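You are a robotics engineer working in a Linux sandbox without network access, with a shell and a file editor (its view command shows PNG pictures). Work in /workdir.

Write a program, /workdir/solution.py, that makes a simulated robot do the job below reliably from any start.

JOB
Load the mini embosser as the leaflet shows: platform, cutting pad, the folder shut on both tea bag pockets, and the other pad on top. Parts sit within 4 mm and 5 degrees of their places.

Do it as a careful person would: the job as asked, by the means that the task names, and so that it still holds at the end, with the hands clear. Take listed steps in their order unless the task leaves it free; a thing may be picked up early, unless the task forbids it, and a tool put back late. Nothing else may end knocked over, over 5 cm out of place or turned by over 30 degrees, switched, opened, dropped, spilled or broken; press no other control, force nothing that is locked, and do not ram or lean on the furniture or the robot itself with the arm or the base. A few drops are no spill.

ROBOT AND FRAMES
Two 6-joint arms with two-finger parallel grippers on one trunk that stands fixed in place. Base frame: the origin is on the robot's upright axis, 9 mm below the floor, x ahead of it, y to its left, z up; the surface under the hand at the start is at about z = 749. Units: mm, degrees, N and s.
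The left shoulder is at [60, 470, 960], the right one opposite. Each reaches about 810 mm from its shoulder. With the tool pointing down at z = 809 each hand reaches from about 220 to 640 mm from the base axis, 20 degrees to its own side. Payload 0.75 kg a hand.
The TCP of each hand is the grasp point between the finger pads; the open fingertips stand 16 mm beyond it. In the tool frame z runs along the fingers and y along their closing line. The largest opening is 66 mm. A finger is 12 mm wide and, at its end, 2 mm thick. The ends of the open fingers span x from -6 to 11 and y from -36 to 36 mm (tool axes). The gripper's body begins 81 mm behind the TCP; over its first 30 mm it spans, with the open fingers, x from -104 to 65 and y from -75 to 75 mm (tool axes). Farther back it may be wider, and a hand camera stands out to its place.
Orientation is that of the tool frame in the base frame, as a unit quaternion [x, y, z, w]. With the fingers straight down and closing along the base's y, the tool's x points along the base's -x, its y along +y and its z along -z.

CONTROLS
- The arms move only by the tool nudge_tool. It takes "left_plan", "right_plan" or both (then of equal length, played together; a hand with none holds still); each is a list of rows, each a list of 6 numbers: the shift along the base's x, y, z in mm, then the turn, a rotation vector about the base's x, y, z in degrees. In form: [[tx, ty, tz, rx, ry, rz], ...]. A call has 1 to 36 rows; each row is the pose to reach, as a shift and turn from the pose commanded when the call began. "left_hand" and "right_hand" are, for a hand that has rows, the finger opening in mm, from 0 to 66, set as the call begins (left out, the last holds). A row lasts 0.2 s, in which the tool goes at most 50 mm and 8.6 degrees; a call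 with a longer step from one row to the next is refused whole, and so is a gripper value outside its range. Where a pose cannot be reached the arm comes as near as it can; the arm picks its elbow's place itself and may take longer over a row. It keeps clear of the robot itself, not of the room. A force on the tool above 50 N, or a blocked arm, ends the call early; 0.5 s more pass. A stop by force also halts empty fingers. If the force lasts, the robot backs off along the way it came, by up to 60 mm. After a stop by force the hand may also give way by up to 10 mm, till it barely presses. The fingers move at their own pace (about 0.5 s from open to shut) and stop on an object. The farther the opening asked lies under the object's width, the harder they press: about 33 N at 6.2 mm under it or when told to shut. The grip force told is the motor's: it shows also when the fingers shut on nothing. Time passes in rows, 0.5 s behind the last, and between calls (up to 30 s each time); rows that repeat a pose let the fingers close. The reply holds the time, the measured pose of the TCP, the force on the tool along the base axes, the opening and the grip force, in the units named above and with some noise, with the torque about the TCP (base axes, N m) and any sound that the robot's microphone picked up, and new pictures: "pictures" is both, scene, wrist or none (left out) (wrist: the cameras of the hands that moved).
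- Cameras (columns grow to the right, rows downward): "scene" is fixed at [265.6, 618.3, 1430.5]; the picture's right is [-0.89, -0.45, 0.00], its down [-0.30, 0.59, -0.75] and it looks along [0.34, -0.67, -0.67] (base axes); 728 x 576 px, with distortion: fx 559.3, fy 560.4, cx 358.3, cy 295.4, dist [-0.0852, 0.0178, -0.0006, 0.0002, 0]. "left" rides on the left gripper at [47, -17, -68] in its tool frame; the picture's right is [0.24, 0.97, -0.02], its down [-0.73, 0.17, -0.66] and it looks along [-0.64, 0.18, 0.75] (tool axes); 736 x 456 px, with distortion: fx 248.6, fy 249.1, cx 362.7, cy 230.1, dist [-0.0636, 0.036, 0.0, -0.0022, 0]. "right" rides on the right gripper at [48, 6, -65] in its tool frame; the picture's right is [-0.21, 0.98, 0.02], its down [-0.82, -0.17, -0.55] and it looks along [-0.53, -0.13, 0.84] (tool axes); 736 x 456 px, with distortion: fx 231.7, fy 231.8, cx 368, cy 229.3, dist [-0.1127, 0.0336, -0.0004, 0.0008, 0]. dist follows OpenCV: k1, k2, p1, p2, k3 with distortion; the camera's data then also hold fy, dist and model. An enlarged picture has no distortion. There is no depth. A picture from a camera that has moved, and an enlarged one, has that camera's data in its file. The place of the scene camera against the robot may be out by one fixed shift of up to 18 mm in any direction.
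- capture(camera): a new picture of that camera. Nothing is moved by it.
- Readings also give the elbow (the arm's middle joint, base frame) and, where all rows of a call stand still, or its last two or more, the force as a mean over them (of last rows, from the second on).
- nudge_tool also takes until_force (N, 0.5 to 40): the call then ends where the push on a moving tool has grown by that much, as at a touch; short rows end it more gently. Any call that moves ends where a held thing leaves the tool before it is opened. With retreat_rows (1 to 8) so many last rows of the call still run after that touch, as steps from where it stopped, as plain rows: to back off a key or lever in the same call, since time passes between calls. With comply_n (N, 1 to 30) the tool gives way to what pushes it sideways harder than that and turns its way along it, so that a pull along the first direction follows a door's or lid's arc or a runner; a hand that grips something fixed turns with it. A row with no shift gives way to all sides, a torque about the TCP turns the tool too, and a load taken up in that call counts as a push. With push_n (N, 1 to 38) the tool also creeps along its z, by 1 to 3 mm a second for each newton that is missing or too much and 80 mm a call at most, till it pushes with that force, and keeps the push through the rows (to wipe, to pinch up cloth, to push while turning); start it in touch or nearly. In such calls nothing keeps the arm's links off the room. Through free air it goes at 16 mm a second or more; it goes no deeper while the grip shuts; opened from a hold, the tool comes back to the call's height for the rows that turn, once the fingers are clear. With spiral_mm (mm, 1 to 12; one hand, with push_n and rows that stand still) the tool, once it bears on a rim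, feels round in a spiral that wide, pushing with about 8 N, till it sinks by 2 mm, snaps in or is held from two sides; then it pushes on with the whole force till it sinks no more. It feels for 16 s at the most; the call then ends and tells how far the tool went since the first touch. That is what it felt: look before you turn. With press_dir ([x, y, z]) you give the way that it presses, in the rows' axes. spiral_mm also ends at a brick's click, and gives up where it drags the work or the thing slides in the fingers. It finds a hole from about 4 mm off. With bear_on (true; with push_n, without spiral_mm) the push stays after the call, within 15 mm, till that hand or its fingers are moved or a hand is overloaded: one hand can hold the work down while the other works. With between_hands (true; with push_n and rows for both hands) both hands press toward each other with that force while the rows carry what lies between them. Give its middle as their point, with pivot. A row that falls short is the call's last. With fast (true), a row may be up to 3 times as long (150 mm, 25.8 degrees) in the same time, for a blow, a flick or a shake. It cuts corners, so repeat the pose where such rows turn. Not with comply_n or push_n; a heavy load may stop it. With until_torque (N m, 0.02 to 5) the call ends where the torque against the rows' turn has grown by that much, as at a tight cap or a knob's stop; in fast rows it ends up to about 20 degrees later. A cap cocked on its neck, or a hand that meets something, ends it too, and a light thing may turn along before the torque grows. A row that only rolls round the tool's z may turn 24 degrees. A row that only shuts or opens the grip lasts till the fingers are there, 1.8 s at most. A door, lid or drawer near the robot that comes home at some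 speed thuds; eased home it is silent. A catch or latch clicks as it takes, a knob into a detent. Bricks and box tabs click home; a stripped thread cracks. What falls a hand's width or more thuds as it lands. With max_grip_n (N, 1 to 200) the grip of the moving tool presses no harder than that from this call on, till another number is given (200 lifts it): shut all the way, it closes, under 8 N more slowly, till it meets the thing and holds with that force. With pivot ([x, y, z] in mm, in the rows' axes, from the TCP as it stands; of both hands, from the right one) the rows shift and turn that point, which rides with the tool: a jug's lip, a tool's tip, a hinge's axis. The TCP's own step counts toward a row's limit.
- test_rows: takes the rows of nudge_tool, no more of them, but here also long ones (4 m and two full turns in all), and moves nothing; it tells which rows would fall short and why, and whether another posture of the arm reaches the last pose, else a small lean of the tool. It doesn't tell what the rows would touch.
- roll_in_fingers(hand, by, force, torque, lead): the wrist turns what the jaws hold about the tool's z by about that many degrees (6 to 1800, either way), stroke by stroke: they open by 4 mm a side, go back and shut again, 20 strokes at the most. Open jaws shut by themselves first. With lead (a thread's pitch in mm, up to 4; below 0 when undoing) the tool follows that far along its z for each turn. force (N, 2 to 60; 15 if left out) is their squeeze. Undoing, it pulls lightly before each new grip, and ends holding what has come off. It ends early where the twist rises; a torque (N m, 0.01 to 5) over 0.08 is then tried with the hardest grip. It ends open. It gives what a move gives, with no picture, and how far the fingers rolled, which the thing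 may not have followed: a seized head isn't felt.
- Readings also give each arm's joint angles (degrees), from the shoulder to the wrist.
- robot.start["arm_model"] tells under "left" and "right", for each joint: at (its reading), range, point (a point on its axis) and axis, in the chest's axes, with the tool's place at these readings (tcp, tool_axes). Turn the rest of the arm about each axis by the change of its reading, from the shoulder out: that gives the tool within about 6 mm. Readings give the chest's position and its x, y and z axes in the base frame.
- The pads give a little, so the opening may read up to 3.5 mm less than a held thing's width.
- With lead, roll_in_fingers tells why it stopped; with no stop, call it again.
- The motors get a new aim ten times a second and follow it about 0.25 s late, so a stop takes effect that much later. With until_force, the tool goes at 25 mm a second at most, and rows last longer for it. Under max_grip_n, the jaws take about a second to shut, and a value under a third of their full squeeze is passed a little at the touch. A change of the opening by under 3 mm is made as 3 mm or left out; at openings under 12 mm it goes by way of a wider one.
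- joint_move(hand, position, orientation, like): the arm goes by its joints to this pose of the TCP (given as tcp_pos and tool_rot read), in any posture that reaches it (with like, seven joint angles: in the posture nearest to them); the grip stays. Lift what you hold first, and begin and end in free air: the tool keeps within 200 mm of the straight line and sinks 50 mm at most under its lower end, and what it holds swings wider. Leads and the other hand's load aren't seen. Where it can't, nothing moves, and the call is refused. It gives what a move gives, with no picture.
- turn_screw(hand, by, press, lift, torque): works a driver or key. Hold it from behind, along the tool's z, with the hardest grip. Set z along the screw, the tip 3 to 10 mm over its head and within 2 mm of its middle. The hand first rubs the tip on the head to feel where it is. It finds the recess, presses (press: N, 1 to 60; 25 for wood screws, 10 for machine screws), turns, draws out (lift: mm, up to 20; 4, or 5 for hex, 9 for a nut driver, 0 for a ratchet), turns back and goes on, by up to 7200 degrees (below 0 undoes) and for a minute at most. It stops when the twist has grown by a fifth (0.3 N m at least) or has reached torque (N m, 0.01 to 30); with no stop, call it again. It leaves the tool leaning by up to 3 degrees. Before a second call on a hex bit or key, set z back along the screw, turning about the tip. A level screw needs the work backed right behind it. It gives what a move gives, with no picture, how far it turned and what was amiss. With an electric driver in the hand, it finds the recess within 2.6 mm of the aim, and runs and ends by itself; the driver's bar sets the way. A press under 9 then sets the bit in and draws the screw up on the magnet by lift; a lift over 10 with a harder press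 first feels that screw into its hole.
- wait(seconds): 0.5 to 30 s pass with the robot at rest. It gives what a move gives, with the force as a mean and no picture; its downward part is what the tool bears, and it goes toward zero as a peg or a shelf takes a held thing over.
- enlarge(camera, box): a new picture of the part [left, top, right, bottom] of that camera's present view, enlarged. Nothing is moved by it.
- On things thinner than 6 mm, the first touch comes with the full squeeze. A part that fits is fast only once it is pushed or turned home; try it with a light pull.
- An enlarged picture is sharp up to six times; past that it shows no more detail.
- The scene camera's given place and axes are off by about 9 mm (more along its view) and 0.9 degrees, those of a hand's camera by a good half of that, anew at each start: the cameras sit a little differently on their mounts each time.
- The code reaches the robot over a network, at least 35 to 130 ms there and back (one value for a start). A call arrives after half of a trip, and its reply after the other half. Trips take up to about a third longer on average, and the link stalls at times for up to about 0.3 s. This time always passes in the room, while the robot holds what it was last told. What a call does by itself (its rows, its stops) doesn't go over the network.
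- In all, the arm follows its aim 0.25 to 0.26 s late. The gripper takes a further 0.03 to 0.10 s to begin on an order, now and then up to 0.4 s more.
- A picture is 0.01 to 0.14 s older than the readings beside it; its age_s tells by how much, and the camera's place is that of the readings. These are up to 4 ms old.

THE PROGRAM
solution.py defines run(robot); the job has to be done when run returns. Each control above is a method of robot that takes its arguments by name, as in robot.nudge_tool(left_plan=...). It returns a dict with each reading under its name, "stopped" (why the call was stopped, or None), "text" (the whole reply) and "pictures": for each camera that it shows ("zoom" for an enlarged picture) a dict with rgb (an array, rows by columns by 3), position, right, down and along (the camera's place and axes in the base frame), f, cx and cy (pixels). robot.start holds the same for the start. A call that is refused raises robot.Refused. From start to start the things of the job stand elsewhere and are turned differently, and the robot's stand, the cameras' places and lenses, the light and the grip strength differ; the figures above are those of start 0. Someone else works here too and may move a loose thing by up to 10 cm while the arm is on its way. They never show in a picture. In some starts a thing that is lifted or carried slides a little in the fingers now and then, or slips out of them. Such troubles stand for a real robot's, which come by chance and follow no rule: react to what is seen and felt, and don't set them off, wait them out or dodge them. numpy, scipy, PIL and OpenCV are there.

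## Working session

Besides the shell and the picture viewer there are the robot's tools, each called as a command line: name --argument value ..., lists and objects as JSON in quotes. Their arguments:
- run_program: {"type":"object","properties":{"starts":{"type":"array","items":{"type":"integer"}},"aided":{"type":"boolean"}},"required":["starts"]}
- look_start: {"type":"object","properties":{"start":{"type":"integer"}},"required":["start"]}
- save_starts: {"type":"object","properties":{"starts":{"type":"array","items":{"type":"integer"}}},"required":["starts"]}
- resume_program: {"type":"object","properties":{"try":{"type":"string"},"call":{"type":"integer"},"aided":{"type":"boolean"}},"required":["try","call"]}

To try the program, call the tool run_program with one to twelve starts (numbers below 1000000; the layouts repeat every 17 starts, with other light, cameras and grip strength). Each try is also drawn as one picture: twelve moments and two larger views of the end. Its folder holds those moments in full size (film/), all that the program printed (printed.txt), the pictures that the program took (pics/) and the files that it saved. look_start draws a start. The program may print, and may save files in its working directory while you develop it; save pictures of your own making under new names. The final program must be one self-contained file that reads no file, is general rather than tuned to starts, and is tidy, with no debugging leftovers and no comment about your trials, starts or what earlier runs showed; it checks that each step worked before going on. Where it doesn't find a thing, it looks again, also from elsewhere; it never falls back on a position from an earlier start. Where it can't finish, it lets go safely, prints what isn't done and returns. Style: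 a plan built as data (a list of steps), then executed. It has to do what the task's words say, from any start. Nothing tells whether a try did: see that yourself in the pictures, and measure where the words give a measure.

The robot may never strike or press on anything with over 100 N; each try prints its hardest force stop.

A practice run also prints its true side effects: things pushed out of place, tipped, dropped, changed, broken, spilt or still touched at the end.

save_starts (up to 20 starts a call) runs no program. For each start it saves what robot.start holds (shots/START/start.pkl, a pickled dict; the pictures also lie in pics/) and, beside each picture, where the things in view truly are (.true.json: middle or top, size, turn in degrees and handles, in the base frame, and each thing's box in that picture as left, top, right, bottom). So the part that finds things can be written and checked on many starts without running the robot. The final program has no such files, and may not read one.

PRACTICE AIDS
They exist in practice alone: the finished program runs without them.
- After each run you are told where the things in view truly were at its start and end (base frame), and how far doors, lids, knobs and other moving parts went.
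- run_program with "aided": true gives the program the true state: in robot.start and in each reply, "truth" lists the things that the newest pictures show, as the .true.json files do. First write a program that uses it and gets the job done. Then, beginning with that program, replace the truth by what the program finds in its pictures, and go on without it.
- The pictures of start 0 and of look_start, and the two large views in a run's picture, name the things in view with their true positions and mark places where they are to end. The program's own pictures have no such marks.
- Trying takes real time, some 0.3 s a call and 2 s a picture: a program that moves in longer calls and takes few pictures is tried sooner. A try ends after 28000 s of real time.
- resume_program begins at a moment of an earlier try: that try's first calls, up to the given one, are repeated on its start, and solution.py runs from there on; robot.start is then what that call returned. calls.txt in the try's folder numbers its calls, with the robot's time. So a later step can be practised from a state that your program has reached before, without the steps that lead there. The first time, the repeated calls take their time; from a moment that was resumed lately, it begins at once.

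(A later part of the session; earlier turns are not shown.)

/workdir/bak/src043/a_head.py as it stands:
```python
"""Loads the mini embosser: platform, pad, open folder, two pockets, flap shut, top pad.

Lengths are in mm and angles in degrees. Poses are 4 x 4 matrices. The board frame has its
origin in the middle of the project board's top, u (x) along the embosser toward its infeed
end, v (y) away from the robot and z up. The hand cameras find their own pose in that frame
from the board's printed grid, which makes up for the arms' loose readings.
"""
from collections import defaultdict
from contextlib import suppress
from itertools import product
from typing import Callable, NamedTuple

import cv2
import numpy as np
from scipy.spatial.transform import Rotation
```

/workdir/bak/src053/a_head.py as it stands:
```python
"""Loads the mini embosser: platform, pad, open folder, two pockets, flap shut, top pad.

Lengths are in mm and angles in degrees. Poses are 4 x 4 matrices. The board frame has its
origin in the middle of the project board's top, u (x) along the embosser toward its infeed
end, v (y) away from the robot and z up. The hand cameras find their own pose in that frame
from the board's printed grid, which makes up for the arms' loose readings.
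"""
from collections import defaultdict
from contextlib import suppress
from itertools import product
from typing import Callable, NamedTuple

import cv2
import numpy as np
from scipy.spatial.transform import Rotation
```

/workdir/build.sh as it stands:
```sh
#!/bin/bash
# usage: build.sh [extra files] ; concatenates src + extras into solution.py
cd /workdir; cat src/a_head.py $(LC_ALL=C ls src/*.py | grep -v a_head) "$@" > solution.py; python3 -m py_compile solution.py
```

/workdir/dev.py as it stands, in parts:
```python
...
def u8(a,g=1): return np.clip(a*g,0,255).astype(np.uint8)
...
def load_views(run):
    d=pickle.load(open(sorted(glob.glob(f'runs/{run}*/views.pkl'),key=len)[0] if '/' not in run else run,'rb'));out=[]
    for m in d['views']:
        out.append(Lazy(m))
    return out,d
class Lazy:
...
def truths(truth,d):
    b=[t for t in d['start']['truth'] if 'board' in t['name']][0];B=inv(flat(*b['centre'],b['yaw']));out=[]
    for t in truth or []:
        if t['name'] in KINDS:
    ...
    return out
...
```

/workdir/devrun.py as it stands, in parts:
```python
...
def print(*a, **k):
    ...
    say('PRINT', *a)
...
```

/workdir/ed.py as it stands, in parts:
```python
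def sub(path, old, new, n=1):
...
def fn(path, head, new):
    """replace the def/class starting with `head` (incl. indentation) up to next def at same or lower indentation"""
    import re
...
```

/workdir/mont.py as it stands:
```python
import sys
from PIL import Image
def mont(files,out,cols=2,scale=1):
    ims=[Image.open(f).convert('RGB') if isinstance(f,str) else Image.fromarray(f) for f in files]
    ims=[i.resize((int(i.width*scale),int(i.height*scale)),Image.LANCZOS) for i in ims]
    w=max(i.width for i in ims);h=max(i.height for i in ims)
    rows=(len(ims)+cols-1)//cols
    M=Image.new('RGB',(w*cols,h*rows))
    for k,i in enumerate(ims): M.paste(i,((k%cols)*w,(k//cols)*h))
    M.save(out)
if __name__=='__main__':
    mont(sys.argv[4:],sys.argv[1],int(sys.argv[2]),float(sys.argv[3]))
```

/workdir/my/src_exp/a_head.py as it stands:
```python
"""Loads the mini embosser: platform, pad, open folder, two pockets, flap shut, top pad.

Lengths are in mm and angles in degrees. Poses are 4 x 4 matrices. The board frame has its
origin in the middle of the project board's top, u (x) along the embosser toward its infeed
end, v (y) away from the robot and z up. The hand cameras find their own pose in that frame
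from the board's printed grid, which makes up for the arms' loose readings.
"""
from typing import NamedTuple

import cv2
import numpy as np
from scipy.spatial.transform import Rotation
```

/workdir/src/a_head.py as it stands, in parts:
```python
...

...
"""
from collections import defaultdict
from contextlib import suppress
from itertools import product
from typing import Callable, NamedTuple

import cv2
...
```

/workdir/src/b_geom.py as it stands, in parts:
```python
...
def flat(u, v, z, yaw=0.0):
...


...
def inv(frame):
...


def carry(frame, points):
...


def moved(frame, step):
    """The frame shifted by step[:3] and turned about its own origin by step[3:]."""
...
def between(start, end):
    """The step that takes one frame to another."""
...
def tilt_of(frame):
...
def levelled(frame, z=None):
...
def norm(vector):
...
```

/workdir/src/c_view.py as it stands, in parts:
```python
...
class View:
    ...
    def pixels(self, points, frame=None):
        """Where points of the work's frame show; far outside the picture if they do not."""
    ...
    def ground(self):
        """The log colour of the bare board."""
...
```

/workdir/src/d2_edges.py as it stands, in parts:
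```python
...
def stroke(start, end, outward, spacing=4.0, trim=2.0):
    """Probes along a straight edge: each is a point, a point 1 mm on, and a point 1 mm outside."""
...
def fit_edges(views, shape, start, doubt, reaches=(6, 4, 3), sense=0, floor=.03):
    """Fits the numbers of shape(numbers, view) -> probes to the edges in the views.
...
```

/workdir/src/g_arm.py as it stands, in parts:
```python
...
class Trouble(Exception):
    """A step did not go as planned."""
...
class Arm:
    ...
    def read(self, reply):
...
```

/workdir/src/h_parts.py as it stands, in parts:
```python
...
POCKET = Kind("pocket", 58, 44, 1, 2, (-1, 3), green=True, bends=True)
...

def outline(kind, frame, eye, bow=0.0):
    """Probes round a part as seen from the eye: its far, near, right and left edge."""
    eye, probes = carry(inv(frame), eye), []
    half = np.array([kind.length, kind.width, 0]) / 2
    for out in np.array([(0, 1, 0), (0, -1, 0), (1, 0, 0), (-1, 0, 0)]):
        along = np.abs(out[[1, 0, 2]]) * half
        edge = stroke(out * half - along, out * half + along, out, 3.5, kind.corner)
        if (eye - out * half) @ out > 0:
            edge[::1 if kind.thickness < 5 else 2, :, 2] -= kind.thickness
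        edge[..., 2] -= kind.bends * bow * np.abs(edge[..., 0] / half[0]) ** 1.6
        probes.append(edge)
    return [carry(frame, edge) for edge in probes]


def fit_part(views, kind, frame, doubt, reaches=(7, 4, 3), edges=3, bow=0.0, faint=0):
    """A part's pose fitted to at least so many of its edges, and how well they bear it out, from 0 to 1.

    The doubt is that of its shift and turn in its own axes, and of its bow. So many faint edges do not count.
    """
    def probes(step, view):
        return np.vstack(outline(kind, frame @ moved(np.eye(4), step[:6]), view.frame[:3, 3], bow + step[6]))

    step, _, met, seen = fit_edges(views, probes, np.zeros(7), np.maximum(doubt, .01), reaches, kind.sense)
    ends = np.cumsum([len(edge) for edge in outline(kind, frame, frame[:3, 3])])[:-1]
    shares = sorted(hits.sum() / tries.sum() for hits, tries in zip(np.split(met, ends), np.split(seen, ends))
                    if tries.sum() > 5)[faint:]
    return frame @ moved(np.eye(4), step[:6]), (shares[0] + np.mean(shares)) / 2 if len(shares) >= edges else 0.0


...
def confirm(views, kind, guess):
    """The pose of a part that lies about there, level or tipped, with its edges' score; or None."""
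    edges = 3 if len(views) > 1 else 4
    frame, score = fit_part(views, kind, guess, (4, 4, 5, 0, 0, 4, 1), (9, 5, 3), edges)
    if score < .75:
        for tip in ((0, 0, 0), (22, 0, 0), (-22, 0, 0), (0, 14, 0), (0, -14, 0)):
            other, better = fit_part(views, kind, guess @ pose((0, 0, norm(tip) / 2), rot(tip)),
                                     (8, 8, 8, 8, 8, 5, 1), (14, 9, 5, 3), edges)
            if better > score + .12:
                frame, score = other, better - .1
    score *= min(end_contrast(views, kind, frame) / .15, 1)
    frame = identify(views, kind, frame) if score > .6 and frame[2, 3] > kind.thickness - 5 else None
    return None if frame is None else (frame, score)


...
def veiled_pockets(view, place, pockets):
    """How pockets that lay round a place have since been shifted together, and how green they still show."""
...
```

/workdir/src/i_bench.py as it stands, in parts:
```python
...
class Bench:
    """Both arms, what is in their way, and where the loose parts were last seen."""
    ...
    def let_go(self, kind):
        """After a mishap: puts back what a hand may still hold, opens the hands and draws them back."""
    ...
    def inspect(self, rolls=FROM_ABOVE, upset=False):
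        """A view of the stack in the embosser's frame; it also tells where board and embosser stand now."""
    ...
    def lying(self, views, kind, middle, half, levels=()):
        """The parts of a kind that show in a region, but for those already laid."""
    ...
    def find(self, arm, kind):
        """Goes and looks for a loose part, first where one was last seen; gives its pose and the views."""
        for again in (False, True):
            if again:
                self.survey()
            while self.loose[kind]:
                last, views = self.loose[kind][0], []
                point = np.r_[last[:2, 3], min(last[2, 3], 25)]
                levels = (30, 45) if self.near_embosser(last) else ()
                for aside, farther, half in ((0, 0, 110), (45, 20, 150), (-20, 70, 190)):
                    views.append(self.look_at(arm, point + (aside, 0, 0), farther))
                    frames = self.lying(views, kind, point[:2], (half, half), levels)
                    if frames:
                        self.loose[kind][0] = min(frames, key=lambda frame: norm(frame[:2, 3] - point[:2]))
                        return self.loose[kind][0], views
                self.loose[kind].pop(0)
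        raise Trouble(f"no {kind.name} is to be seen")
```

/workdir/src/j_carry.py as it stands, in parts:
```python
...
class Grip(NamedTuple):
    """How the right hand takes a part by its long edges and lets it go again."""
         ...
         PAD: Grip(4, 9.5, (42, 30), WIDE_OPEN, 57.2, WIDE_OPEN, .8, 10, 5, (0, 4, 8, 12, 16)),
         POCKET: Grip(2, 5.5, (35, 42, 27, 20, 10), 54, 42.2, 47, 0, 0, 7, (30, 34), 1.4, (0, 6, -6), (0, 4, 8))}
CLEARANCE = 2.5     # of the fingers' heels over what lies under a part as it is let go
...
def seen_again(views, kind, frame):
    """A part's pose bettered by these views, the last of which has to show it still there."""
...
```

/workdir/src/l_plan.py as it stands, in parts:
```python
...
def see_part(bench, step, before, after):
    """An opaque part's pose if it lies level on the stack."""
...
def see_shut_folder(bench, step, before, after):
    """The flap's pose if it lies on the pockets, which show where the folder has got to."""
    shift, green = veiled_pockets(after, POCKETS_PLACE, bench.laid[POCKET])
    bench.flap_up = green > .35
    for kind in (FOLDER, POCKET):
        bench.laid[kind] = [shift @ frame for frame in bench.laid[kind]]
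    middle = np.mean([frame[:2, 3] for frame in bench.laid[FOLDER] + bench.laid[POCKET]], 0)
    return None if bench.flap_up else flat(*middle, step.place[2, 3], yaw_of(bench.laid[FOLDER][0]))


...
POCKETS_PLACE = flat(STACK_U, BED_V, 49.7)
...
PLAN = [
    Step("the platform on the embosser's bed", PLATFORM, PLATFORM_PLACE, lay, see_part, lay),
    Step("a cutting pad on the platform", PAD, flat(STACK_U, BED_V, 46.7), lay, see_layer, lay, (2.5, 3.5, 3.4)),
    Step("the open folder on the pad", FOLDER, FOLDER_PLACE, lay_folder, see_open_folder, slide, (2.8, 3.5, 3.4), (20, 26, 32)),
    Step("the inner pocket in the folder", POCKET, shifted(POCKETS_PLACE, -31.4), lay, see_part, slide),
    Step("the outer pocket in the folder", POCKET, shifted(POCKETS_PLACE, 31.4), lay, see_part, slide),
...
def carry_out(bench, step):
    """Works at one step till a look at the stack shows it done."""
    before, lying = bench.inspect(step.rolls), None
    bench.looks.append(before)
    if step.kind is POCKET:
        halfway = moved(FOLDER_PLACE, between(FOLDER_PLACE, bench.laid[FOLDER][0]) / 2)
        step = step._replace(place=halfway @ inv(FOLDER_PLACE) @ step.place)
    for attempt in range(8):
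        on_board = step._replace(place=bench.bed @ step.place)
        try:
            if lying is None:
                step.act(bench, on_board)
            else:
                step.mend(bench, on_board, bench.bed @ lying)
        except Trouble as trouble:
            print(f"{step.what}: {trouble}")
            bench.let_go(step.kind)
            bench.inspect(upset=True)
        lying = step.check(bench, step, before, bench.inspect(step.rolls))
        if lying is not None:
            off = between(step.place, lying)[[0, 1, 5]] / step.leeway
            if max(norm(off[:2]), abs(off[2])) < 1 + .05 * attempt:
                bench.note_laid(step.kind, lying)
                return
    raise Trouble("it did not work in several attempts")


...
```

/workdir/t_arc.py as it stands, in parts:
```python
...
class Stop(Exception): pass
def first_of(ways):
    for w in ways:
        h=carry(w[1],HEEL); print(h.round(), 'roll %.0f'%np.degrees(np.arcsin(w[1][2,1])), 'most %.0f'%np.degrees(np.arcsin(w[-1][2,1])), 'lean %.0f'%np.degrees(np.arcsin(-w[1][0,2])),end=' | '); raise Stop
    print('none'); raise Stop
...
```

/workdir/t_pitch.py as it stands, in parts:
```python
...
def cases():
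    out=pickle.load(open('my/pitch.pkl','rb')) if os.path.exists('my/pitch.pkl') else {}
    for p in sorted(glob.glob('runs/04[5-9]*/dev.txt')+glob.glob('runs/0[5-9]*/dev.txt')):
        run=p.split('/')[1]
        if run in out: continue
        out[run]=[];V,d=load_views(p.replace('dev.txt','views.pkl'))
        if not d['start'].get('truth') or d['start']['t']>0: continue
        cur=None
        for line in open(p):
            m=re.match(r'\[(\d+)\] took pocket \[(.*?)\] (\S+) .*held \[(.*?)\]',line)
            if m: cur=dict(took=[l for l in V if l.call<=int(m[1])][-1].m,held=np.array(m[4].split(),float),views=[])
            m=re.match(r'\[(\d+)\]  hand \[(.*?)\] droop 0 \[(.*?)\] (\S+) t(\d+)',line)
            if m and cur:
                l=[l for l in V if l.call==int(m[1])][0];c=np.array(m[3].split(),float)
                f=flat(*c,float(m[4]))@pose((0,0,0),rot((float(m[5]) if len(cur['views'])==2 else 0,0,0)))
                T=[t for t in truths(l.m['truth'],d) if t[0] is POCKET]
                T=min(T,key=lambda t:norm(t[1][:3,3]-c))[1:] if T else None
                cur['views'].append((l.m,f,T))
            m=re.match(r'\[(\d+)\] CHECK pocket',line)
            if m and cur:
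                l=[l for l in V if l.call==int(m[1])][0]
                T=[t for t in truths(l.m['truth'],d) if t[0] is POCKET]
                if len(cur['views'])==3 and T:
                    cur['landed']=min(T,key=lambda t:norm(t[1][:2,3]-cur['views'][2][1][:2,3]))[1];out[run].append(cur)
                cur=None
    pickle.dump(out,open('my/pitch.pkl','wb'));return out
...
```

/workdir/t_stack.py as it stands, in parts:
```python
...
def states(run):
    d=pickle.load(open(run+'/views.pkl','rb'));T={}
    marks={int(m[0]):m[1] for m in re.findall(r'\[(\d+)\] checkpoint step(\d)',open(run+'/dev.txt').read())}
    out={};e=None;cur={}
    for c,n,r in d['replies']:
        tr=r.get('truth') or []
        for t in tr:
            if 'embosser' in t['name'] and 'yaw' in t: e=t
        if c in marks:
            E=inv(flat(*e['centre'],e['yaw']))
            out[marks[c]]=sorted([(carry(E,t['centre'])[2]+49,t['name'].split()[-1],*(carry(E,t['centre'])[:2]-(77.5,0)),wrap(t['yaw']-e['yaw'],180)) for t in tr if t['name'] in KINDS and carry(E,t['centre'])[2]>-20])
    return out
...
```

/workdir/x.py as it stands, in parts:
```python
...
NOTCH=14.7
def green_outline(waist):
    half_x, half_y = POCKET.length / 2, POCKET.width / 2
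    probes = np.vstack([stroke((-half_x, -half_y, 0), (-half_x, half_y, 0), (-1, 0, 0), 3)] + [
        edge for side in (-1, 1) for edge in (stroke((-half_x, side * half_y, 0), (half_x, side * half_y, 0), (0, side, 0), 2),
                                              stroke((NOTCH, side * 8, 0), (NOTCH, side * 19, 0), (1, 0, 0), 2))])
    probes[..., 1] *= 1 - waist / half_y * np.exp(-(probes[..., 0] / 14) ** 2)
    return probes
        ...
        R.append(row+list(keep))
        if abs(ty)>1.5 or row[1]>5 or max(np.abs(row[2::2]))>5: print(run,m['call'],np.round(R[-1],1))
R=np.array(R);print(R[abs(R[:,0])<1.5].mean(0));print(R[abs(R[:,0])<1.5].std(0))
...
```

```bash
cd /workdir && python3 - <<'E'
s=open('x.py').read()
s=s.replace(""",
                                              stroke((NOTCH, side * 8, 0), (NOTCH, side * 19, 0), (1, 0, 0), 2))])""",",)])")
s=s.replace("max(np.abs(row[2::2]))>5","max(np.abs(row[4::2]))>4")
open('x.py','w').write(s)
E
python3 x.py; grep -A4 "took pocket" runs/054_start35/dev.txt runs/045_start16/dev.txt runs/054_start42/dev.txt | cut -c10-170 | head -32
```

```text
045_start16 148 [  0.4   2.  -22.3   0.9  -6.5   0.8  -8.2   1.   -2.6  -1.1   1.8   3.3  -6.5   0.7   1.1  -0.4  -0.8  -1.2]
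045_start16 181 [-6.5 15.  -5.4  0.9 -5.9  1.  -4.   0.8  1.9 -0.2 10.   7.5 -5.9  0.9  1.2  1.5  0.1 -2.8]
048_start22 120 [ 0.3  3.   3.5  0.9  5.8  0.9  3.3  0.9  1.3 -0.2  5.   1.   5.8 -0.1  1.3  0.4  0.2  0.2]
048_start22 145 [-0.1  6.   0.2  1.   2.8  1.  -0.4  1.   0.  -0.   5.1 -2.5  2.8 -0.1  1.3  0.7 -0.2  1.4]
048_start23 223 [ 0.4  3.   0.5  0.9 -4.9  0.9 -0.3  0.9 -0.9 -0.3  6.8  1.8 -4.9  0.1  1.4  0.2 -0.6  2.1]
054_start34 171 [-3.8  8.  -0.5  0.9 -2.5  0.9 -2.5  0.8 -0.3 -0.1  7.4  0.7 -2.5  0.3  1.   0.4  0.1 -2.2]
054_start34 239 [  1.6   3.  -17.3   0.9   2.6   1.    2.1   0.9   0.5  -0.1   7.2   2.    2.6   0.5   1.3   0.4   0.4   1.4]
054_start35 125 [ -0.2   2.   -2.5   0.7 -14.5   0.7 -14.2   0.7  -4.6  -1.6   2.    7.4 -14.5   1.6   1.3   1.   -1.3  -2.7]
054_start35 155 [ -5.1  17.  -13.6   0.9 -16.1   1.  -16.5   0.9  -2.5   0.8  12.6   8.7 -16.1   4.3   0.6  -1.6   1.6  -0.8]
054_start39 153 [ 0.7  9.   1.9  1.  -0.9  1.   0.2  1.  -0.2  0.2  4.4  7.7 -0.9  1.9  1.2 -0.4  0.8  0.9]
054_start42 161 [ 7.7 14.  12.5  1.  13.5  1.  13.   1.   2.6  0.1  5.4  0.  13.5  0.5  1.3 -0.1 -0.2  0.2]
[ 0.16  2.04 -1.17  0.94  0.08  0.93  0.01  0.91 -0.07 -0.19  5.45  1.82  0.08  0.1   1.32  0.27  0.1   0.96]
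[0.51 1.62 5.17 0.05 2.76 0.06 2.47 0.05 0.87 0.29 1.11 2.12 2.76 0.48 0.09 0.39 0.47 0.89]
start35/dev.txt:[120] took pocket [ -41.7 -112.3    5.8] -9.1 t11 TRUE[ -38. -113.   13.] -9.0 t12  open 40.6 1.1 held [-3.81  0.   -4.55]
start35/dev.txt-[121]  hand [-8.  0.  0.] droop 0 [ -33.  -112.1   26.4] -9.6 t13 TRUE[ -37. -112.   33.] -9.0 t12 
start35/dev.txt-[122]  hand [0. 0. 0.] droop 0 [ 10.4 -33.5  75.8] -0.6 t0 TRUE[  5. -34.  80.] 0.0 t2 
start35/dev.txt-[125]  hand [0.5 0.  0. ] droop 0 [-15.9  69.2  74. ] 0.2 t30 TRUE[-20.  66.  78.] 0.0 t31 
start35/dev.txt-[133] CHECK pocket [-21.4  74.4  49.7] -4.1 t0 TRUE[-21.  74.  49.] -4.0 t0  TRUE[ 16. 105.  78.]  t 92.0 

start35/dev.txt:[150] took pocket [   9.9 -103.5    0.9] -18.6 t0 TRUE[   8. -104.   16.] -18.0 t16  open 42.6 0.1 held [-3.72  0.    0.24]
start35/dev.txt-[151]  hand [1. 0. 0.] droop 0 [   9.1 -104.7   23.5] -19.6 t0 TRUE[   7. -104.   36.] -18.0 t16 
start35/dev.txt-[152]  hand [0.5 0.  0. ] droop 0 [ 70.8 -32.6  77.1] -0.7 t1 TRUE[ 70. -33.  90.] 1.0 t17 
start35/dev.txt-[155]  hand [0. 0. 0.] droop 0 [46.7 69.2 75.1] 0.1 t30 TRUE[46. 62. 86.] -5.0 t42 
start35/dev.txt-[160] CHECK pocket [47.8 74.3 49.7] -2.5 t0 TRUE[48. 75. 50.] -3.0 t0  TRUE[ 16. 105.  78.]  t 92.0 

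start16/dev.txt:[142] took pocket [-100.5 -116.1    7.1] 23.6 t14 TRUE[-102. -116.   11.] 24.0 t14  open 42.1 0.9 held [-5.85  0.   -4.02]
start16/dev.txt-[143]  hand [-0.5  0.   0. ] droop 0 [-101.6 -114.5   27.4] 23.4 t15 TRUE[-104. -116.   30.] 24.0 t13 
start16/dev.txt-[144]  hand [0. 0. 0.] droop 0 [  8.2 -35.7  76.5] 0.6 t1 TRUE[  6. -36.  79.] 1.0 t2 
start16/dev.txt-[148]  hand [-0.5  0.   0. ] droop 0 [-15.8  69.4  76.7] 0.6 t30 TRUE[-18.  67.  79.] 1.0 t31 
start16/dev.txt-[154] CHECK pocket [-19.4  75.2  49.6] 0.7 t0 TRUE[-20.  75.  49.] 1.0 t0  TRUE[ 15. 105.  77.]  t 92.5 

start16/dev.txt:[175] took pocket [  15.5 -104.5    1. ] -18.3 t0 TRUE[  14. -104.   14.] -21.0 t15  open 42.1 0.1 held [-1.96  0.    1.97]
start16/dev.txt-[176]  hand [3.5 0.  0. ] droop 0 [  11.3 -103.4   22.6] -20.3 t1 TRUE[  12. -104.   35.] -21.0 t15 
start16/dev.txt-[177]  hand [0.5 0.  0. ] droop 0 [ 71.6 -35.7  74.7] -0.0 t0 TRUE[ 72. -36.  87.] 0.0 t15 
start16/dev.txt-[181]  hand [0. 0. 0.] droop 0 [46.3 69.7 74. ] 0.5 t30 TRUE[47. 63. 85.] -6.0 t39 
start16/dev.txt-[186] CHECK pocket [47.7 73.  49.6] -0.3 t0 TRUE[47. 73. 49.] 0.0 t0  TRUE[ 14. 107.  77.]  t 92.5 

start42/dev.txt:[156] took pocket [ -48.6 -111.4    6.8] -16.0 t0 TRUE[ -46. -111.   12.] -16.0 t14  open 42.2 0.1 held [-2.72  0.   -2.87]
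start42/dev.txt-[157]  hand [-1.  0.  0.] droop 0 [ -48.8 -111.3   28.3] -16.8 t0 TRUE[ -47. -111.   33.] -16.0 t14 
start42/dev.txt-[158]  hand [0.5 0.  0. ] droop 0 [  8.1 -34.6  75.3] -1.0 t0 TRUE[ 11. -34.  80.] 0.0 t14 
start42/dev.txt-[161]  hand [0. 0. 0.] droop 0 [-16.1  69.2  74.9] -0.7 t30 TRUE[-14.  68.  79.] 7.0 t28 
start42/dev.txt-[167] CHECK pocket [-14.6  70.4  49.7] 6.9 t0 TRUE[-14.  71.  49.] 7.0 t0  TRUE[ 16. 104.  77.]  t 94.3 

start42/dev.txt:[184] took pocket [  40.1 -109.9    9.7] -3.1 t0 TRUE[  40. -109.   12.] -3.0 t2  open 42.2 0.4 held [-2.74  0.   -2.76]
start42/dev.txt-[185]  hand [0.5 0.  0. ] droop 0 [  39.6 -108.1   32.9] -2.8 t1 TRUE[  40. -108.   34.] -3.0 t2 
```

```bash
cd /workdir && cat > t_lie.py <<'E'
from dev import *
import re,os
def cases():
    out=pickle.load(open('my/lie.pkl','rb')) if os.path.exists('my/lie.pkl') else {}
    for p in sorted(glob.glob('runs/04[3-9]*/dev.txt')+glob.glob('runs/0[5-9]*/dev.txt')):
        run=p.split('/')[1]
        if run in out: continue
        out[run]=[];V,d=load_views(p.replace('dev.txt','views.pkl'))
        if not d['start'].get('truth') or d['start']['t']>0: continue
        for line in open(p):
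            m=re.match(r'\[(\d+)\] took pocket \[(.*?)\] (\S+) t(\d+)',line)
            if m:
                ls=[l for l in V if l.call<=int(m[1])][-3:];c=np.array(m[2].split(),float);Ts=[]
                for l in ls:
                    T=[t for t in truths(l.m['truth'],d) if t[0] is POCKET]
                    Ts.append(min(T,key=lambda t:norm(t[1][:3,3]-c))[1:] if T else None)
                if all(t is not None for t in Ts): out[run].append(dict(views=[l.m for l in ls],T=Ts,old=(c,float(m[3]),float(m[4]))))
    pickle.dump(out,open('my/lie.pkl','wb'));return out
C=cases()
E
cat > x.py <<'E'
from t_lie import *
ims=[]
for run,cs in C.items():
    for c in cs:
        T=c['T']
        if T[2][1]>4 or abs(c['old'][0][2]-T[2][0][2,3])>3:
            print(run,c['views'][2]['call'],c['old'],T[0][0][:3,3].round(1),T[0][1],T[2][0][:3,3].round(1),T[2][1])
            for m in c['views']:
                v=Lazy(m)();im=u8(255*(v.rgb/255)**.7);x,y=v.pixels(T[2][0][:3,3]).astype(int);r=int(v.focal[0]*55/norm(v.frame[:3,3]-T[2][0][:3,3]))
                ims.append(cv2.resize(im[max(0,y-r):y+r,max(0,x-r):x+r],(200,190)))
mont(ims,'my/a.png',6,1)
E
python3 x.py
```

```text
043_start11 171 (array([  39.7, -110. ,    8.3]), -3.1, 0.0) [  39.9 -111.1   11.5] 0 [  39.9 -111.1   11.5] 0
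043_start2 178 (array([  13.1, -112.4,    6.9]), 15.6, 14.0) [  13.4 -112.5    9.5] 14 [  13.4 -112.5    9.5] 14
043_start9 109 (array([-101.7, -115.9,    6.8]), 23.9, 13.0) [-100.4 -116.1    9.5] 14 [-100.4 -116.1    9.5] 14
044_start13 127 (array([  19.3, -111.4,    8.9]), 12.3, 17.0) [  18.9 -112.2   11.5] 17 [  18.9 -112.2   11.5] 17
044_start13 147 (array([  16.2, -110.4,    7.7]), 12.3, 15.0) [  15.8 -111.3   10.5] 16 [  15.8 -111.3   10.5] 16
044_start13 166 (array([  11.7, -109.7,    6.8]), 12.1, 14.0) [  11.8 -110.5    9.5] 14 [  11.8 -110.5    9.5] 14
044_start13 185 (array([  11.1, -112.2,    6.4]), 12.9, 14.0) [  10.9 -112.6    9.5] 14 [  10.9 -112.6    9.5] 14
044_start13 205 (array([   9.4, -114.1,    6.4]), 12.7, 13.0) [   9.  -114.7    8.5] 13 [   9.  -114.7    8.5] 13
044_start13 227 (array([   7. , -114.5,    6.3]), 13.0, 13.0) [   7.  -114.8    8.5] 13 [   7.  -114.8    8.5] 13
044_start14 131 (array([ -42.1, -112.6,    4. ]), -10.0, 0.0) [ -40.4 -112.8    8.5] 13 [ -40.4 -112.8    8.5] 13
044_start14 169 (array([  13.8, -103.3,    1.5]), -17.6, 0.0) [  15.  -104.     9.5] 14 [  15.  -104.     9.5] 14
044_start20 231 (array([  24.3, -106.4,    8.4]), -12.9, 0.0) [  26.5 -106.5   11.5] 0 [  26.5 -106.5   11.5] 0
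045_start13 183 (array([ -95.8, -108.1,    8.6]), -8.6, 18.0) [ -95.5 -108.1   11.5] 18 [ -95.5 -108.1   11.5] 18
045_start16 139 (array([-100.5, -116.1,    7.1]), 23.6, 14.0) [-100.  -117.     9.5] 14 [-100.  -117.     9.5] 14
045_start16 173 (array([  15.5, -104.5,    1. ]), -18.3, 0.0) [  16.  -105.     9.5] 14 [  16.  -105.     9.5] 14
050_start27 184 (array([  -6.9, -115.1,    4.1]), 14.6, 11.0) [  -5.  -115.     7.5] 10 [  -5.  -115.     7.5] 10
050_start27 207 (array([  -5.1, -117.8,    3.8]), 15.3, 10.0) [  -5.4 -119.     7.5] 11 [  -5.4 -119.     7.5] 11
050_start29 125 (array([ -92.1, -108.6,    7.5]), -5.1, 0.0) [ -90.8 -108.5   11.5] 0 [ -90.8 -108.5   11.5] 0
050_start30 136 (array([ -98. , -107.9,    8.5]), -9.4, 16.0) [ -97.5 -108.2   10.5] 17 [ -97.5 -108.2   10.5] 17
051_start27 169 (array([   3.7, -102.2,    6.2]), -19.4, 11.0) [   4.1 -102.7    8.5] 11 [   4.1 -102.7    8.5] 11
054_start34 229 (array([  19.9, -105.6,    8.6]), -16.8, 16.0) [  20.3 -105.8   10.5] 17 [  20.3 -105.8   10.5] 17
054_start35 111 (array([ -41.7, -112.3,    5.8]), -9.1, 11.0) [ -42.2 -112.4    8.5] 13 [ -42.2 -112.4    8.5] 13
054_start35 148 (array([   9.9, -103.5,    0.9]), -18.6, 0.0) [   9.4 -103.6    8.5] 13 [   9.4 -103.6    8.5] 13
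054_start42 153 (array([ -48.6, -111.4,    6.8]), -16.0, 0.0) [ -46.9 -111.4    8.5] 14 [ -46.9 -111.4    8.5] 14
```

View /workdir/my/a.png

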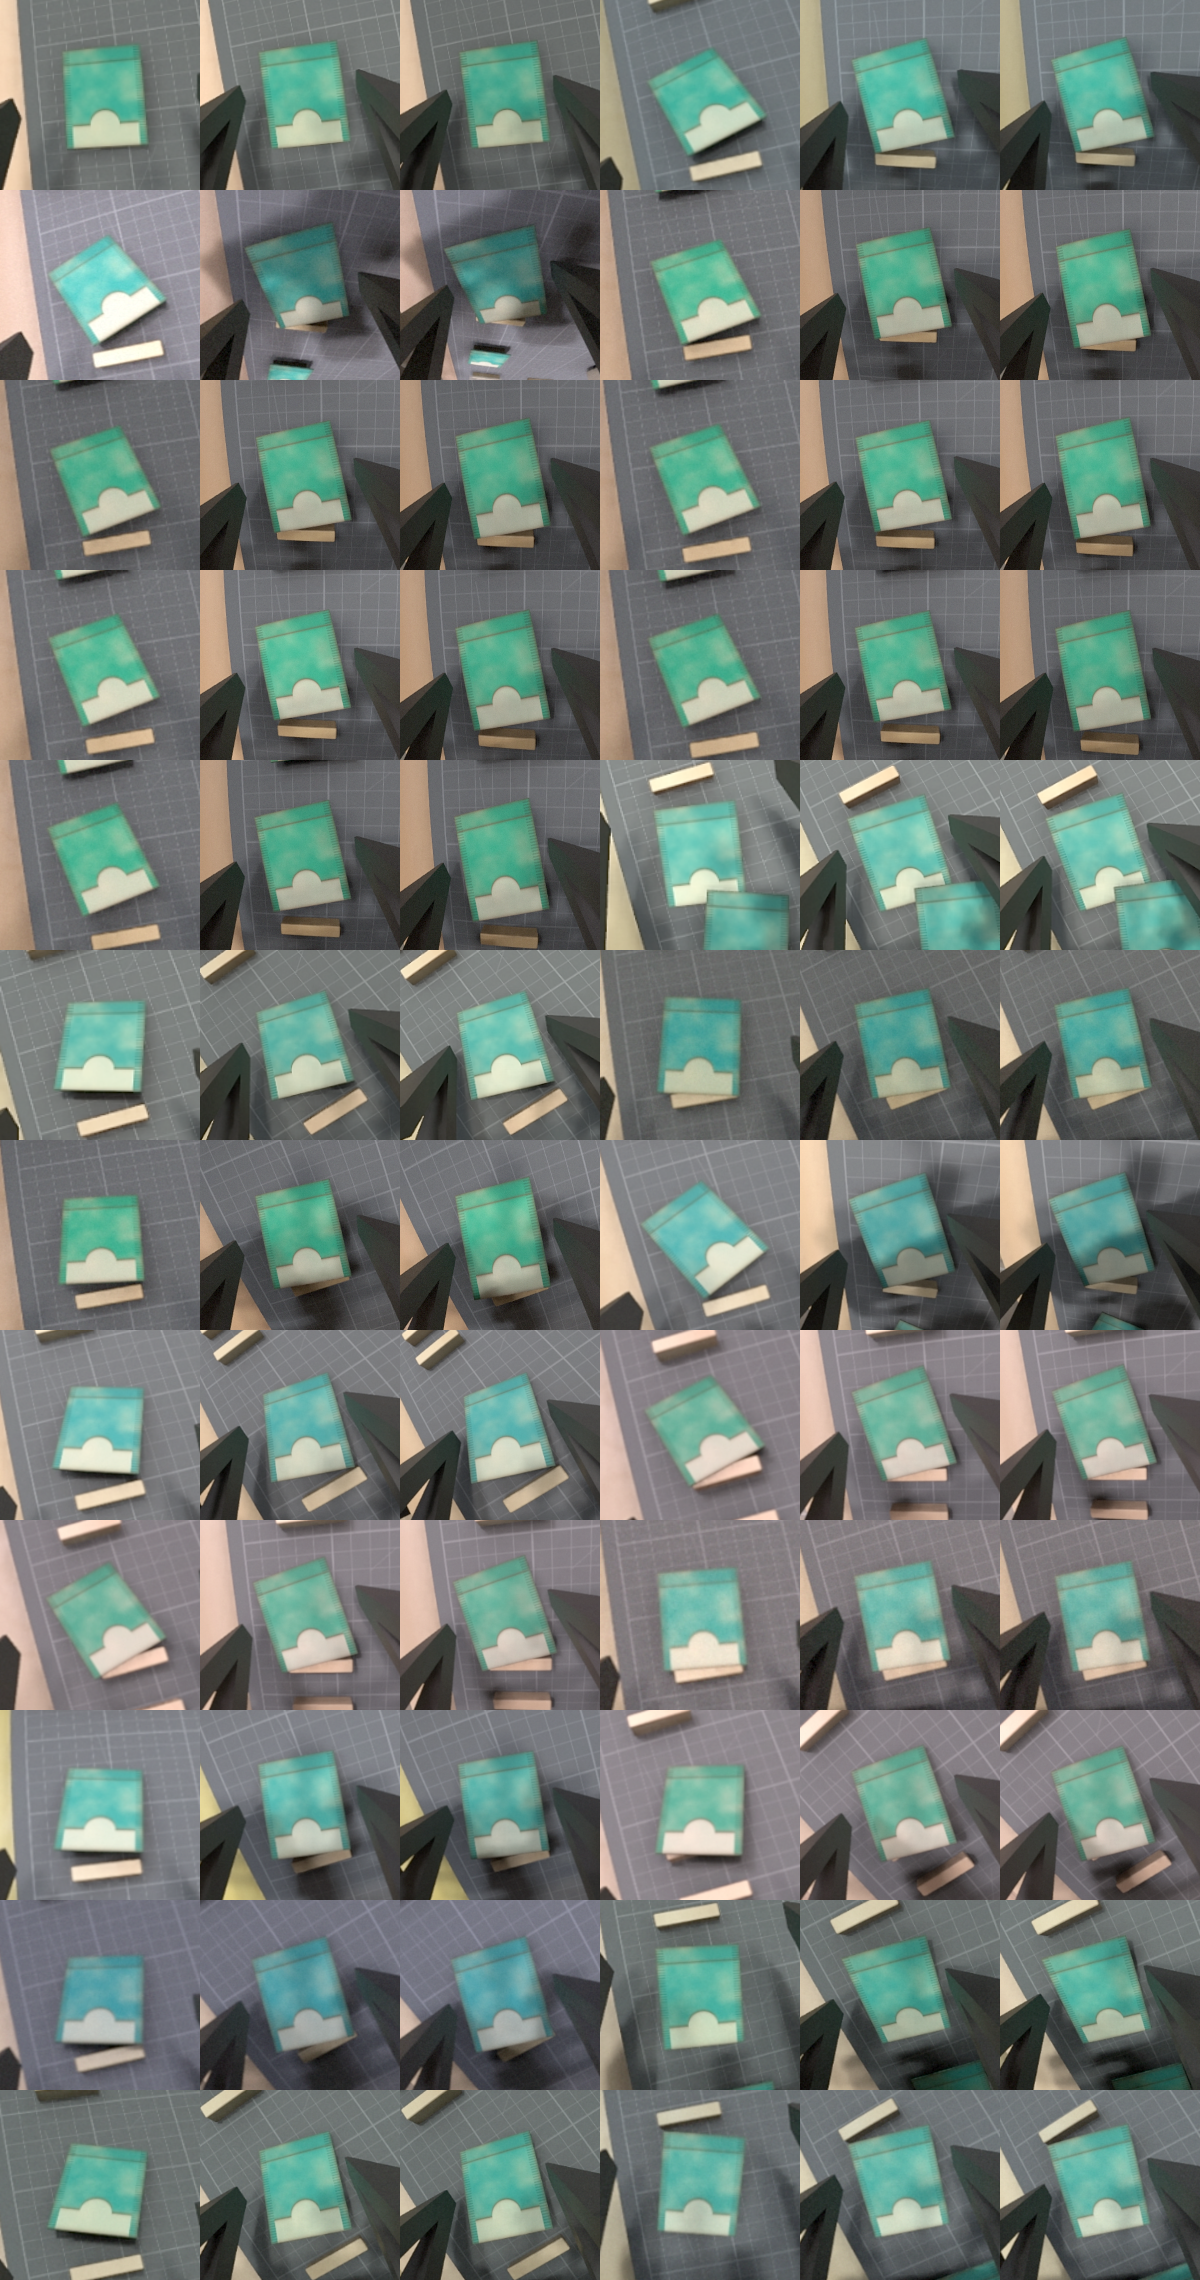

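```bash
cd /workdir && cat > x.py <<'E'
from t_lie import *
from copy import copy
def tint(v):
    t=copy(v);g=v.ground();t.plain=np.dstack([cv2.GaussianBlur(v.log[...,1]-v.log[...,0]-g[1]+g[0],(0,0),1).clip(.05,HI)]*3);return t
def green_outline(waist):
    hx, hy = POCKET.length / 2, POCKET.width / 2
    probes = np.vstack([stroke((-hx, -hy, 0), (-hx, hy, 0), (-1, 0, 0), 2)] + [stroke((-hx, side * hy, 0), (hx, side * hy, 0), (0, side, 0), 2) for side in (-1,1)]
      +[stroke((NOTCH, side * 8, 0), (NOTCH, side * 19, 0), (1, 0, 0), 2) for side in (-1,1) if NOTCH])
    probes[..., 1] *= 1 - waist / hy * np.exp(-(probes[..., 0] / 14) ** 2)
    return probes
def fitg(ts,f):
    best=None
    for p in (0,-14,14):
        step,err,met,seen=fit_edges(ts,lambda s,_:carry(f@moved(np.eye(4),s),green_outline(0)),(0,0,0,0,p,0),(4,4,6,2,8,4),(18,12,8,5,3),1,.05)
        sc=met.sum()/seen.sum()-.02*bool(p)
        if best is None or sc>best[2]: best=f@moved(np.eye(4),step),step,sc,err
    return best
import multiprocessing as mp
def job(a):
    global NOTCH,HI
    run,c=a;T=c['T'];out=[];vs=[Lazy(m)() for m in c['views']]
    for NOTCH,HI in ((0,.4),(0,.6),(15.3,.5)):
        ts=[tint(v) for v in vs];f=flat(*c['old'][0],c['old'][1]);row=[]
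        for use in (ts[:1],ts):
            g,d,s,e=fitg(use,f);w=between(T[2][0],levelled(g));row+=[*w[[0,1,2,5]],tilt_of(g)-T[2][1],d[3],s]
        out.append(row)
    return run,c['views'][2]['call'],T[2][1],np.array(out)
J=[(run,c) for run,cs in C.items() for c in cs if norm(between(c['T'][0][0],c['T'][2][0]))<1.5]
J=[j for i,j in enumerate(J) if j[1]['T'][2][1]>4 or i%2]
R=mp.Pool(2).map(job,J)
for tl in (0,1):
    X=np.array([r[3] for r in R if (r[2]>4)==tl]);print(len(X))
    for k in range(3): print(X[:,k].mean(0));print(X[:,k].std(0));print(np.abs(X[:,k]).max(0));print()
E
time python3 x.py
```

```text
34
[-0.55  0.11 -1.3  -0.03  2.52  1.71  0.99  0.07 -0.05 -0.7  -0.06  2.71  2.55  0.97]
[0.56 0.51 1.01 0.28 0.61 0.28 0.01 0.46 0.54 0.65 0.2  0.49 0.49 0.02]
[2.59 1.29 3.53 0.74 3.82 2.28 1.   1.3  1.13 2.07 0.71 3.77 3.77 1.  ]

[-0.77  0.13 -3.13 -0.09  1.25  0.88  1.    0.04 -0.09 -1.8  -0.14  1.73  1.64  0.98]
[0.64 0.52 0.7  0.22 0.51 0.36 0.01 0.48 0.53 0.56 0.21 0.86 0.91 0.03]
[3.31 1.39 4.12 0.78 2.76 1.72 1.   1.24 1.15 2.76 0.77 4.58 4.42 1.  ]

[-0.07  0.07 -2.15 -0.06  1.84  1.36  1.    0.29 -0.11 -1.08 -0.12  2.78  2.71  0.98]
[0.48 0.51 0.86 0.21 0.43 0.4  0.01 0.38 0.53 0.52 0.19 0.68 0.7  0.03]
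[1.62 1.32 3.75 0.72 2.66 2.41 1.   1.04 1.11 2.11 0.7  4.3  4.3  1.  ]

21
[-0.83  0.24 -2.13  0.12 -0.65  1.14  0.98  0.27  0.08 -0.74  0.19 -0.47  1.84  0.91]
[0.95 0.38 1.   0.38 2.33 2.07 0.02 0.9  0.36 0.82 0.5  0.94 3.09 0.05]
[3.58 0.98 4.27 0.86 6.92 4.42 1.   2.82 0.7  2.57 1.1  2.99 6.45 1.  ]

[-1.14  0.28 -4.17  0.09 -0.74  0.49  0.99  0.47 -0.07 -1.59 -0.09 -1.01  2.09  0.89]
[1.07 0.44 0.9  0.39 1.22 2.24 0.01 0.97 0.44 0.81 0.49 0.87 3.03 0.08]
[4.43 1.1  5.45 0.79 3.55 4.04 1.   2.92 0.77 3.29 0.88 2.21 6.5  1.  ]

[-0.48  0.24 -3.12  0.13 -1.92  0.62  0.99  0.39  0.04 -1.22  0.19 -0.55  1.64  0.9 ]
[0.85 0.39 0.93 0.4  1.25 2.4  0.01 0.81 0.4  0.74 0.51 0.69 3.3  0.06]
[2.98 1.07 4.64 0.81 4.59 4.41 1.   2.39 0.73 2.86 1.03 1.79 6.54 1.  ]

real	0m11.598s
user	0m21.462s
sys	0m0.944s
```

```bash
cd /workdir && cat src/a_head.py && cat > x.py <<'E'
from ed import *
sub('a_head','from contextlib import suppress\n','from contextlib import suppress\nfrom copy import copy\nfrom functools import cached_property\n')
open('src/c_view.py','a').write('''
    @cached_property
    def in_green(self):
        """The picture for finding edges, with all but the green things left out."""
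        red, green, _ = np.moveaxis(self.log - self.ground(), 2, 0)
        return np.dstack([cv2.GaussianBlur(green - red, (0, 0), 1).clip(.05, .45)] * 3)

    def tinted(self):
        view = copy(self)
        view.plain = self.in_green
        return view
''')
fn('h_','def outline(','''def outline(kind, frame, eye, bow=0.0):
    """Probes round a part as seen from the eye: its far, near, right and left edge."""
    eye, probes = carry(inv(frame), eye), []
    half = np.array([kind.length, kind.width, 0]) / 2
    for out in np.array([(0, 1, 0), (0, -1, 0), (1, 0, 0), (-1, 0, 0)]):
        along = np.abs(out[[1, 0, 2]]) * half
        edge = stroke(out * half - along, out * half + along, out, 3.5, kind.corner)
        if (eye - out * half) @ out > 0:
            edge[::1 if kind.thickness < 5 else 2, :, 2] -= kind.thickness
        edge[..., 2] -= kind.bends * bow * np.abs(edge[..., 0] / half[0]) ** 1.6
        probes.append(edge)
    return [carry(frame, edge) for edge in probes]
''')
fn('h_','def fit_part(','''def fit_part(views, kind, frame, doubt, reaches=(7, 4, 3), edges=3, faint=0):
    """A part's pose fitted to at least so many of its edges, and how well they bear it out, from 0 to 1.

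    The doubt is that of its shift and turn in its own axes, and of its bow. So many faint edges do not count.
    A green part is first fitted by its colour, as its print has edges too.
    """
    def probes(step, view):
        return np.vstack(outline(kind, frame @ moved(np.eye(4), step[:6]), view.frame[:3, 3], step[6]))

    step, doubt = np.zeros(7), np.maximum(doubt, .01)
    if kind.green:
        step, reaches = fit_edges([view.tinted() for view in views], probes, step, doubt, (18, 12, 8, 5, 3), 1, .05)[0], (3, 3)
    step, _, met, seen = fit_edges(views, probes, step, doubt, reaches, kind.sense)
    ends = np.cumsum([len(edge) for edge in outline(kind, frame, frame[:3, 3])])[:-1]
    shares = sorted(hits.sum() / tries.sum() for hits, tries in zip(np.split(met, ends), np.split(seen, ends))
                    if tries.sum() > 5)[faint:]
    return frame @ moved(np.eye(4), step[:6]), (shares[0] + np.mean(shares)) / 2 if len(shares) >= edges else 0.0
''')
sub('h_','''    frame, score = fit_part(views, kind, guess, (4, 4, 5, 0, 0, 4, 1), (9, 5, 3), edges)
    if score < .75:''','''    frame, score = fit_part(views, kind, guess, (4, 4, 5, 0, 0, 4, 1), (9, 5, 3), edges)
    if kind.green:
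        other, other_score = fit_part(views, kind, frame, (4, 4, 6, 2, 8, 4, .3), edges=edges)
        if tilt_of(other) > 6 and other_score > score - .1:
            frame, score = other, other_score
    if score < .75:''')
E
python3 x.py; cat > x.py <<'E'
from t_lie import *
import multiprocessing as mp
def job(a):
    run,c=a;T=c['T'];vs=[Lazy(m)() for m in c['views']];row=[]
    b=Bench.__new__(Bench);b.laid=defaultdict(list)
    fr=b.lying(vs[:1],POCKET,T[0][0][:2,3]+(8,-5),(110,110));fr=[f for f in fr if norm(between(f,T[0][0])[:2])<15]
    if not fr: return run,c['views'][2]['call'],T[2][1],None
    g=fr[0];w=between(T[0][0],levelled(g));row+=[*w[[0,1,2,5]],tilt_of(g)-T[0][1]]
    use=vs[:1]
    try:
        for v in vs[1:]:
            use.append(v);g=seen_again(use,POCKET,g)
    except Trouble: return run,c['views'][2]['call'],-T[2][1]-100,None
    w=between(T[2][0],levelled(g));row+=[*w[[0,1,2,5]],tilt_of(g)-T[2][1],len(use)]
    return run,c['views'][2]['call'],T[2][1],np.array(row)
J=[(run,c) for run,cs in C.items() for c in cs]
R=mp.Pool(2).map(job,J)
print([r[:3] for r in R if r[3] is None])
for tl in (0,1):
    X=np.array([r[3] for r in R if r[3] is not None and (r[2]>4)==tl]);print(len(X))
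    print(X.mean(0));print(X.std(0));print(np.abs(X).max(0));print()
for r in R:
    if r[3] is not None and (abs(r[3][5:10])>(1.8,1.5,3,2,3)).any(): print(r)
E
time python3 x.py
```

```text
"""Loads the mini embosser: platform, pad, open folder, two pockets, flap shut, top pad.

Lengths are in mm and angles in degrees. Poses are 4 x 4 matrices. The board frame has its
origin in the middle of the project board's top, u (x) along the embosser toward its infeed
end, v (y) away from the robot and z up. The hand cameras find their own pose in that frame
from the board's printed grid, which makes up for the arms' loose readings.
"""
from collections import defaultdict
from contextlib import suppress
from itertools import product
from typing import Callable, NamedTuple

import cv2
import numpy as np
from scipy.spatial.transform import Rotation

[]
67
[-0.13  0.11 -1.88 -0.11  0.    0.12  0.06 -0.83 -0.14  0.    3.  ]
[0.72 0.46 0.59 0.2  0.   0.54 0.45 0.48 0.19 0.   0.  ]
[2.07 1.44 3.54 0.79 0.   1.36 1.32 1.65 0.75 0.   3.  ]

21
[-0.46  0.35 -2.64  0.1  -0.63  0.05  0.31 -0.86  0.23  0.78  2.9 ]
[0.83 0.37 0.75 0.38 0.8  0.66 0.35 0.5  0.52 0.59 0.43]
[2.95 0.97 4.01 0.67 2.41 2.41 1.04 1.95 1.   1.85 3.  ]

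('044_start14', 169, 14, array([-2.95,  0.78, -3.2 ,  0.06, -0.8 , -2.41,  0.51, -1.54, -0.38,  0.07,  3.  ]))
real	1m1.236s
user	1m59.068s
sys	0m0.810s
```

```bash
cd /workdir && python3 - <<'E'
from ed import *
sub('j_','POCKET: Grip(2, 5.5,','POCKET: Grip(2, 6,')
E
cat > x.py <<'E'
from dev import *
import re,multiprocessing as mp
def job(p):
    run=p.split('/')[1];V,d=load_views(p.replace('dev.txt','views.pkl'));out=[];G=[];step=0
    if not d['start'].get('truth') or d['start']['t']>0: return out,G
    b=Bench.__new__(Bench);b.laid=defaultdict(list);last=None
    for line in open(p):
        m=re.match(r'\[(\d+)\] checkpoint step(\d)',line)
        if m:
            step=int(m[2])
            if step in(4,5) and last is not None: b.laid[POCKET].append(last)
        m=re.match(r'\[(\d+)\] CHECK',line)
        if not m or step<3: continue
        l=[l for l in V if l.call==int(m[1])][0];v=l()
        if step<5:
            f=see_part(b,PLAN[step],None,v);last=f
            T=[t[1] for t in truths(l.m['truth'],d) if t[0] is POCKET and norm(between(t[1],PLAN[step].place)[:3])<20]
            out.append((run,l.call,between(T[0],f)[[0,1,5]] if T and f is not None else (bool(T),f is not None)))
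        if step>=4 and (step>4 or last is not None):
            sh,g=veiled_pockets(v,POCKETS_PLACE,b.laid[POCKET]+[last]*(step==4));G.append((run,l.call,step,g))
    return out,G
R=mp.Pool(2).map(job,sorted(glob.glob('runs/04[58]*/dev.txt')+glob.glob('runs/05*/dev.txt')))
O=[o for r in R for o in r[0]];E=np.array([o[2] for o in O if len(o[2])==3]);print(len(E),E.mean(0),E.std(0),abs(E).max(0));print([o for o in O if len(o[2])==2 and any(o[2])])
for s in(4,5,6,7):
    g=sorted((round(x[3],2),x[0][4:]) for r in R for x in r[1] if x[2]==s);print(s,g[:12],g[-3:])
E
time python3 x.py | sed 's/start//g'
```

```text
79 [-0.1   0.17  0.11] [0.65 0.46 0.41] [2.31 1.21 0.87]
[]
4 [(0.47, '40'), (0.48, '41'), (0.49, '41'), (0.5, '12'), (0.5, '27'), (0.5, '27'), (0.51, '27'), (0.51, '27'), (0.52, '29'), (0.52, '39'), (0.52, '39'), (0.53, '23')] [(0.67, '36'), (0.71, '13'), (0.75, '38')]
5 [(0.0, '42'), (0.0, '42'), (0.0, '42'), (0.0, '42'), (0.1, '27'), (0.1, '40'), (0.1, '41'), (0.1, '41'), (0.11, '16'), (0.11, '23'), (0.11, '27'), (0.11, '27')] [(0.14, '22'), (0.15, '13'), (0.15, '38')]
6 [(0.0, '42'), (0.0, '42'), (0.0, '42'), (0.0, '42'), (0.0, '42'), (0.0, '42'), (0.02, '12'), (0.02, '16'), (0.02, '23'), (0.02, '27'), (0.02, '27'), (0.02, '28')] [(0.12, '34'), (0.13, '25'), (0.15, '38')]
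7 [(0.0, '27'), (0.0, '27'), (0.0, '27'), (0.0, '27'), (0.0, '27'), (0.0, '27'), (0.0, '27'), (0.0, '27'), (0.0, '42'), (0.0, '42'), (0.02, '12'), (0.02, '16')] [(0.03, '38'), (0.03, '44'), (0.04, '20')]
real	1m29.694s
user	2m36.836s
sys	0m3.629s
```

```bash
cd /workdir && python3 - <<'E'
from ed import *
sub('l_','''    bench.flap_up = green > .35
''','''    if green < .05:
        raise Trouble("the pockets no longer show in the folder")
    bench.flap_up = green > .3
''')
sub('g_','''def first_of(ways):''','''class Missing(Trouble):
    """A part is nowhere on the board."""


def first_of(ways):''')
sub('i_','raise Trouble(f"no {kind.name} is to be seen")','raise Missing(f"no {kind.name} is to be seen")')
sub('l_','''    before, lying = bench.inspect(step.rolls), None
''','''    before, lying, searches = bench.inspect(step.rolls), None, 0
''')
sub('l_','''            bench.let_go(step.kind)
''','''            searches += isinstance(trouble, Missing)
            bench.let_go(step.kind)
''')
sub('l_','''                return
    raise Trouble("it did not''','''                return
        elif searches > 1:
            break
    raise Trouble("it did not''')
E
./build.sh devlog.py devrun.py; cp -r src bak/src055
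```

```text
(no output)
```

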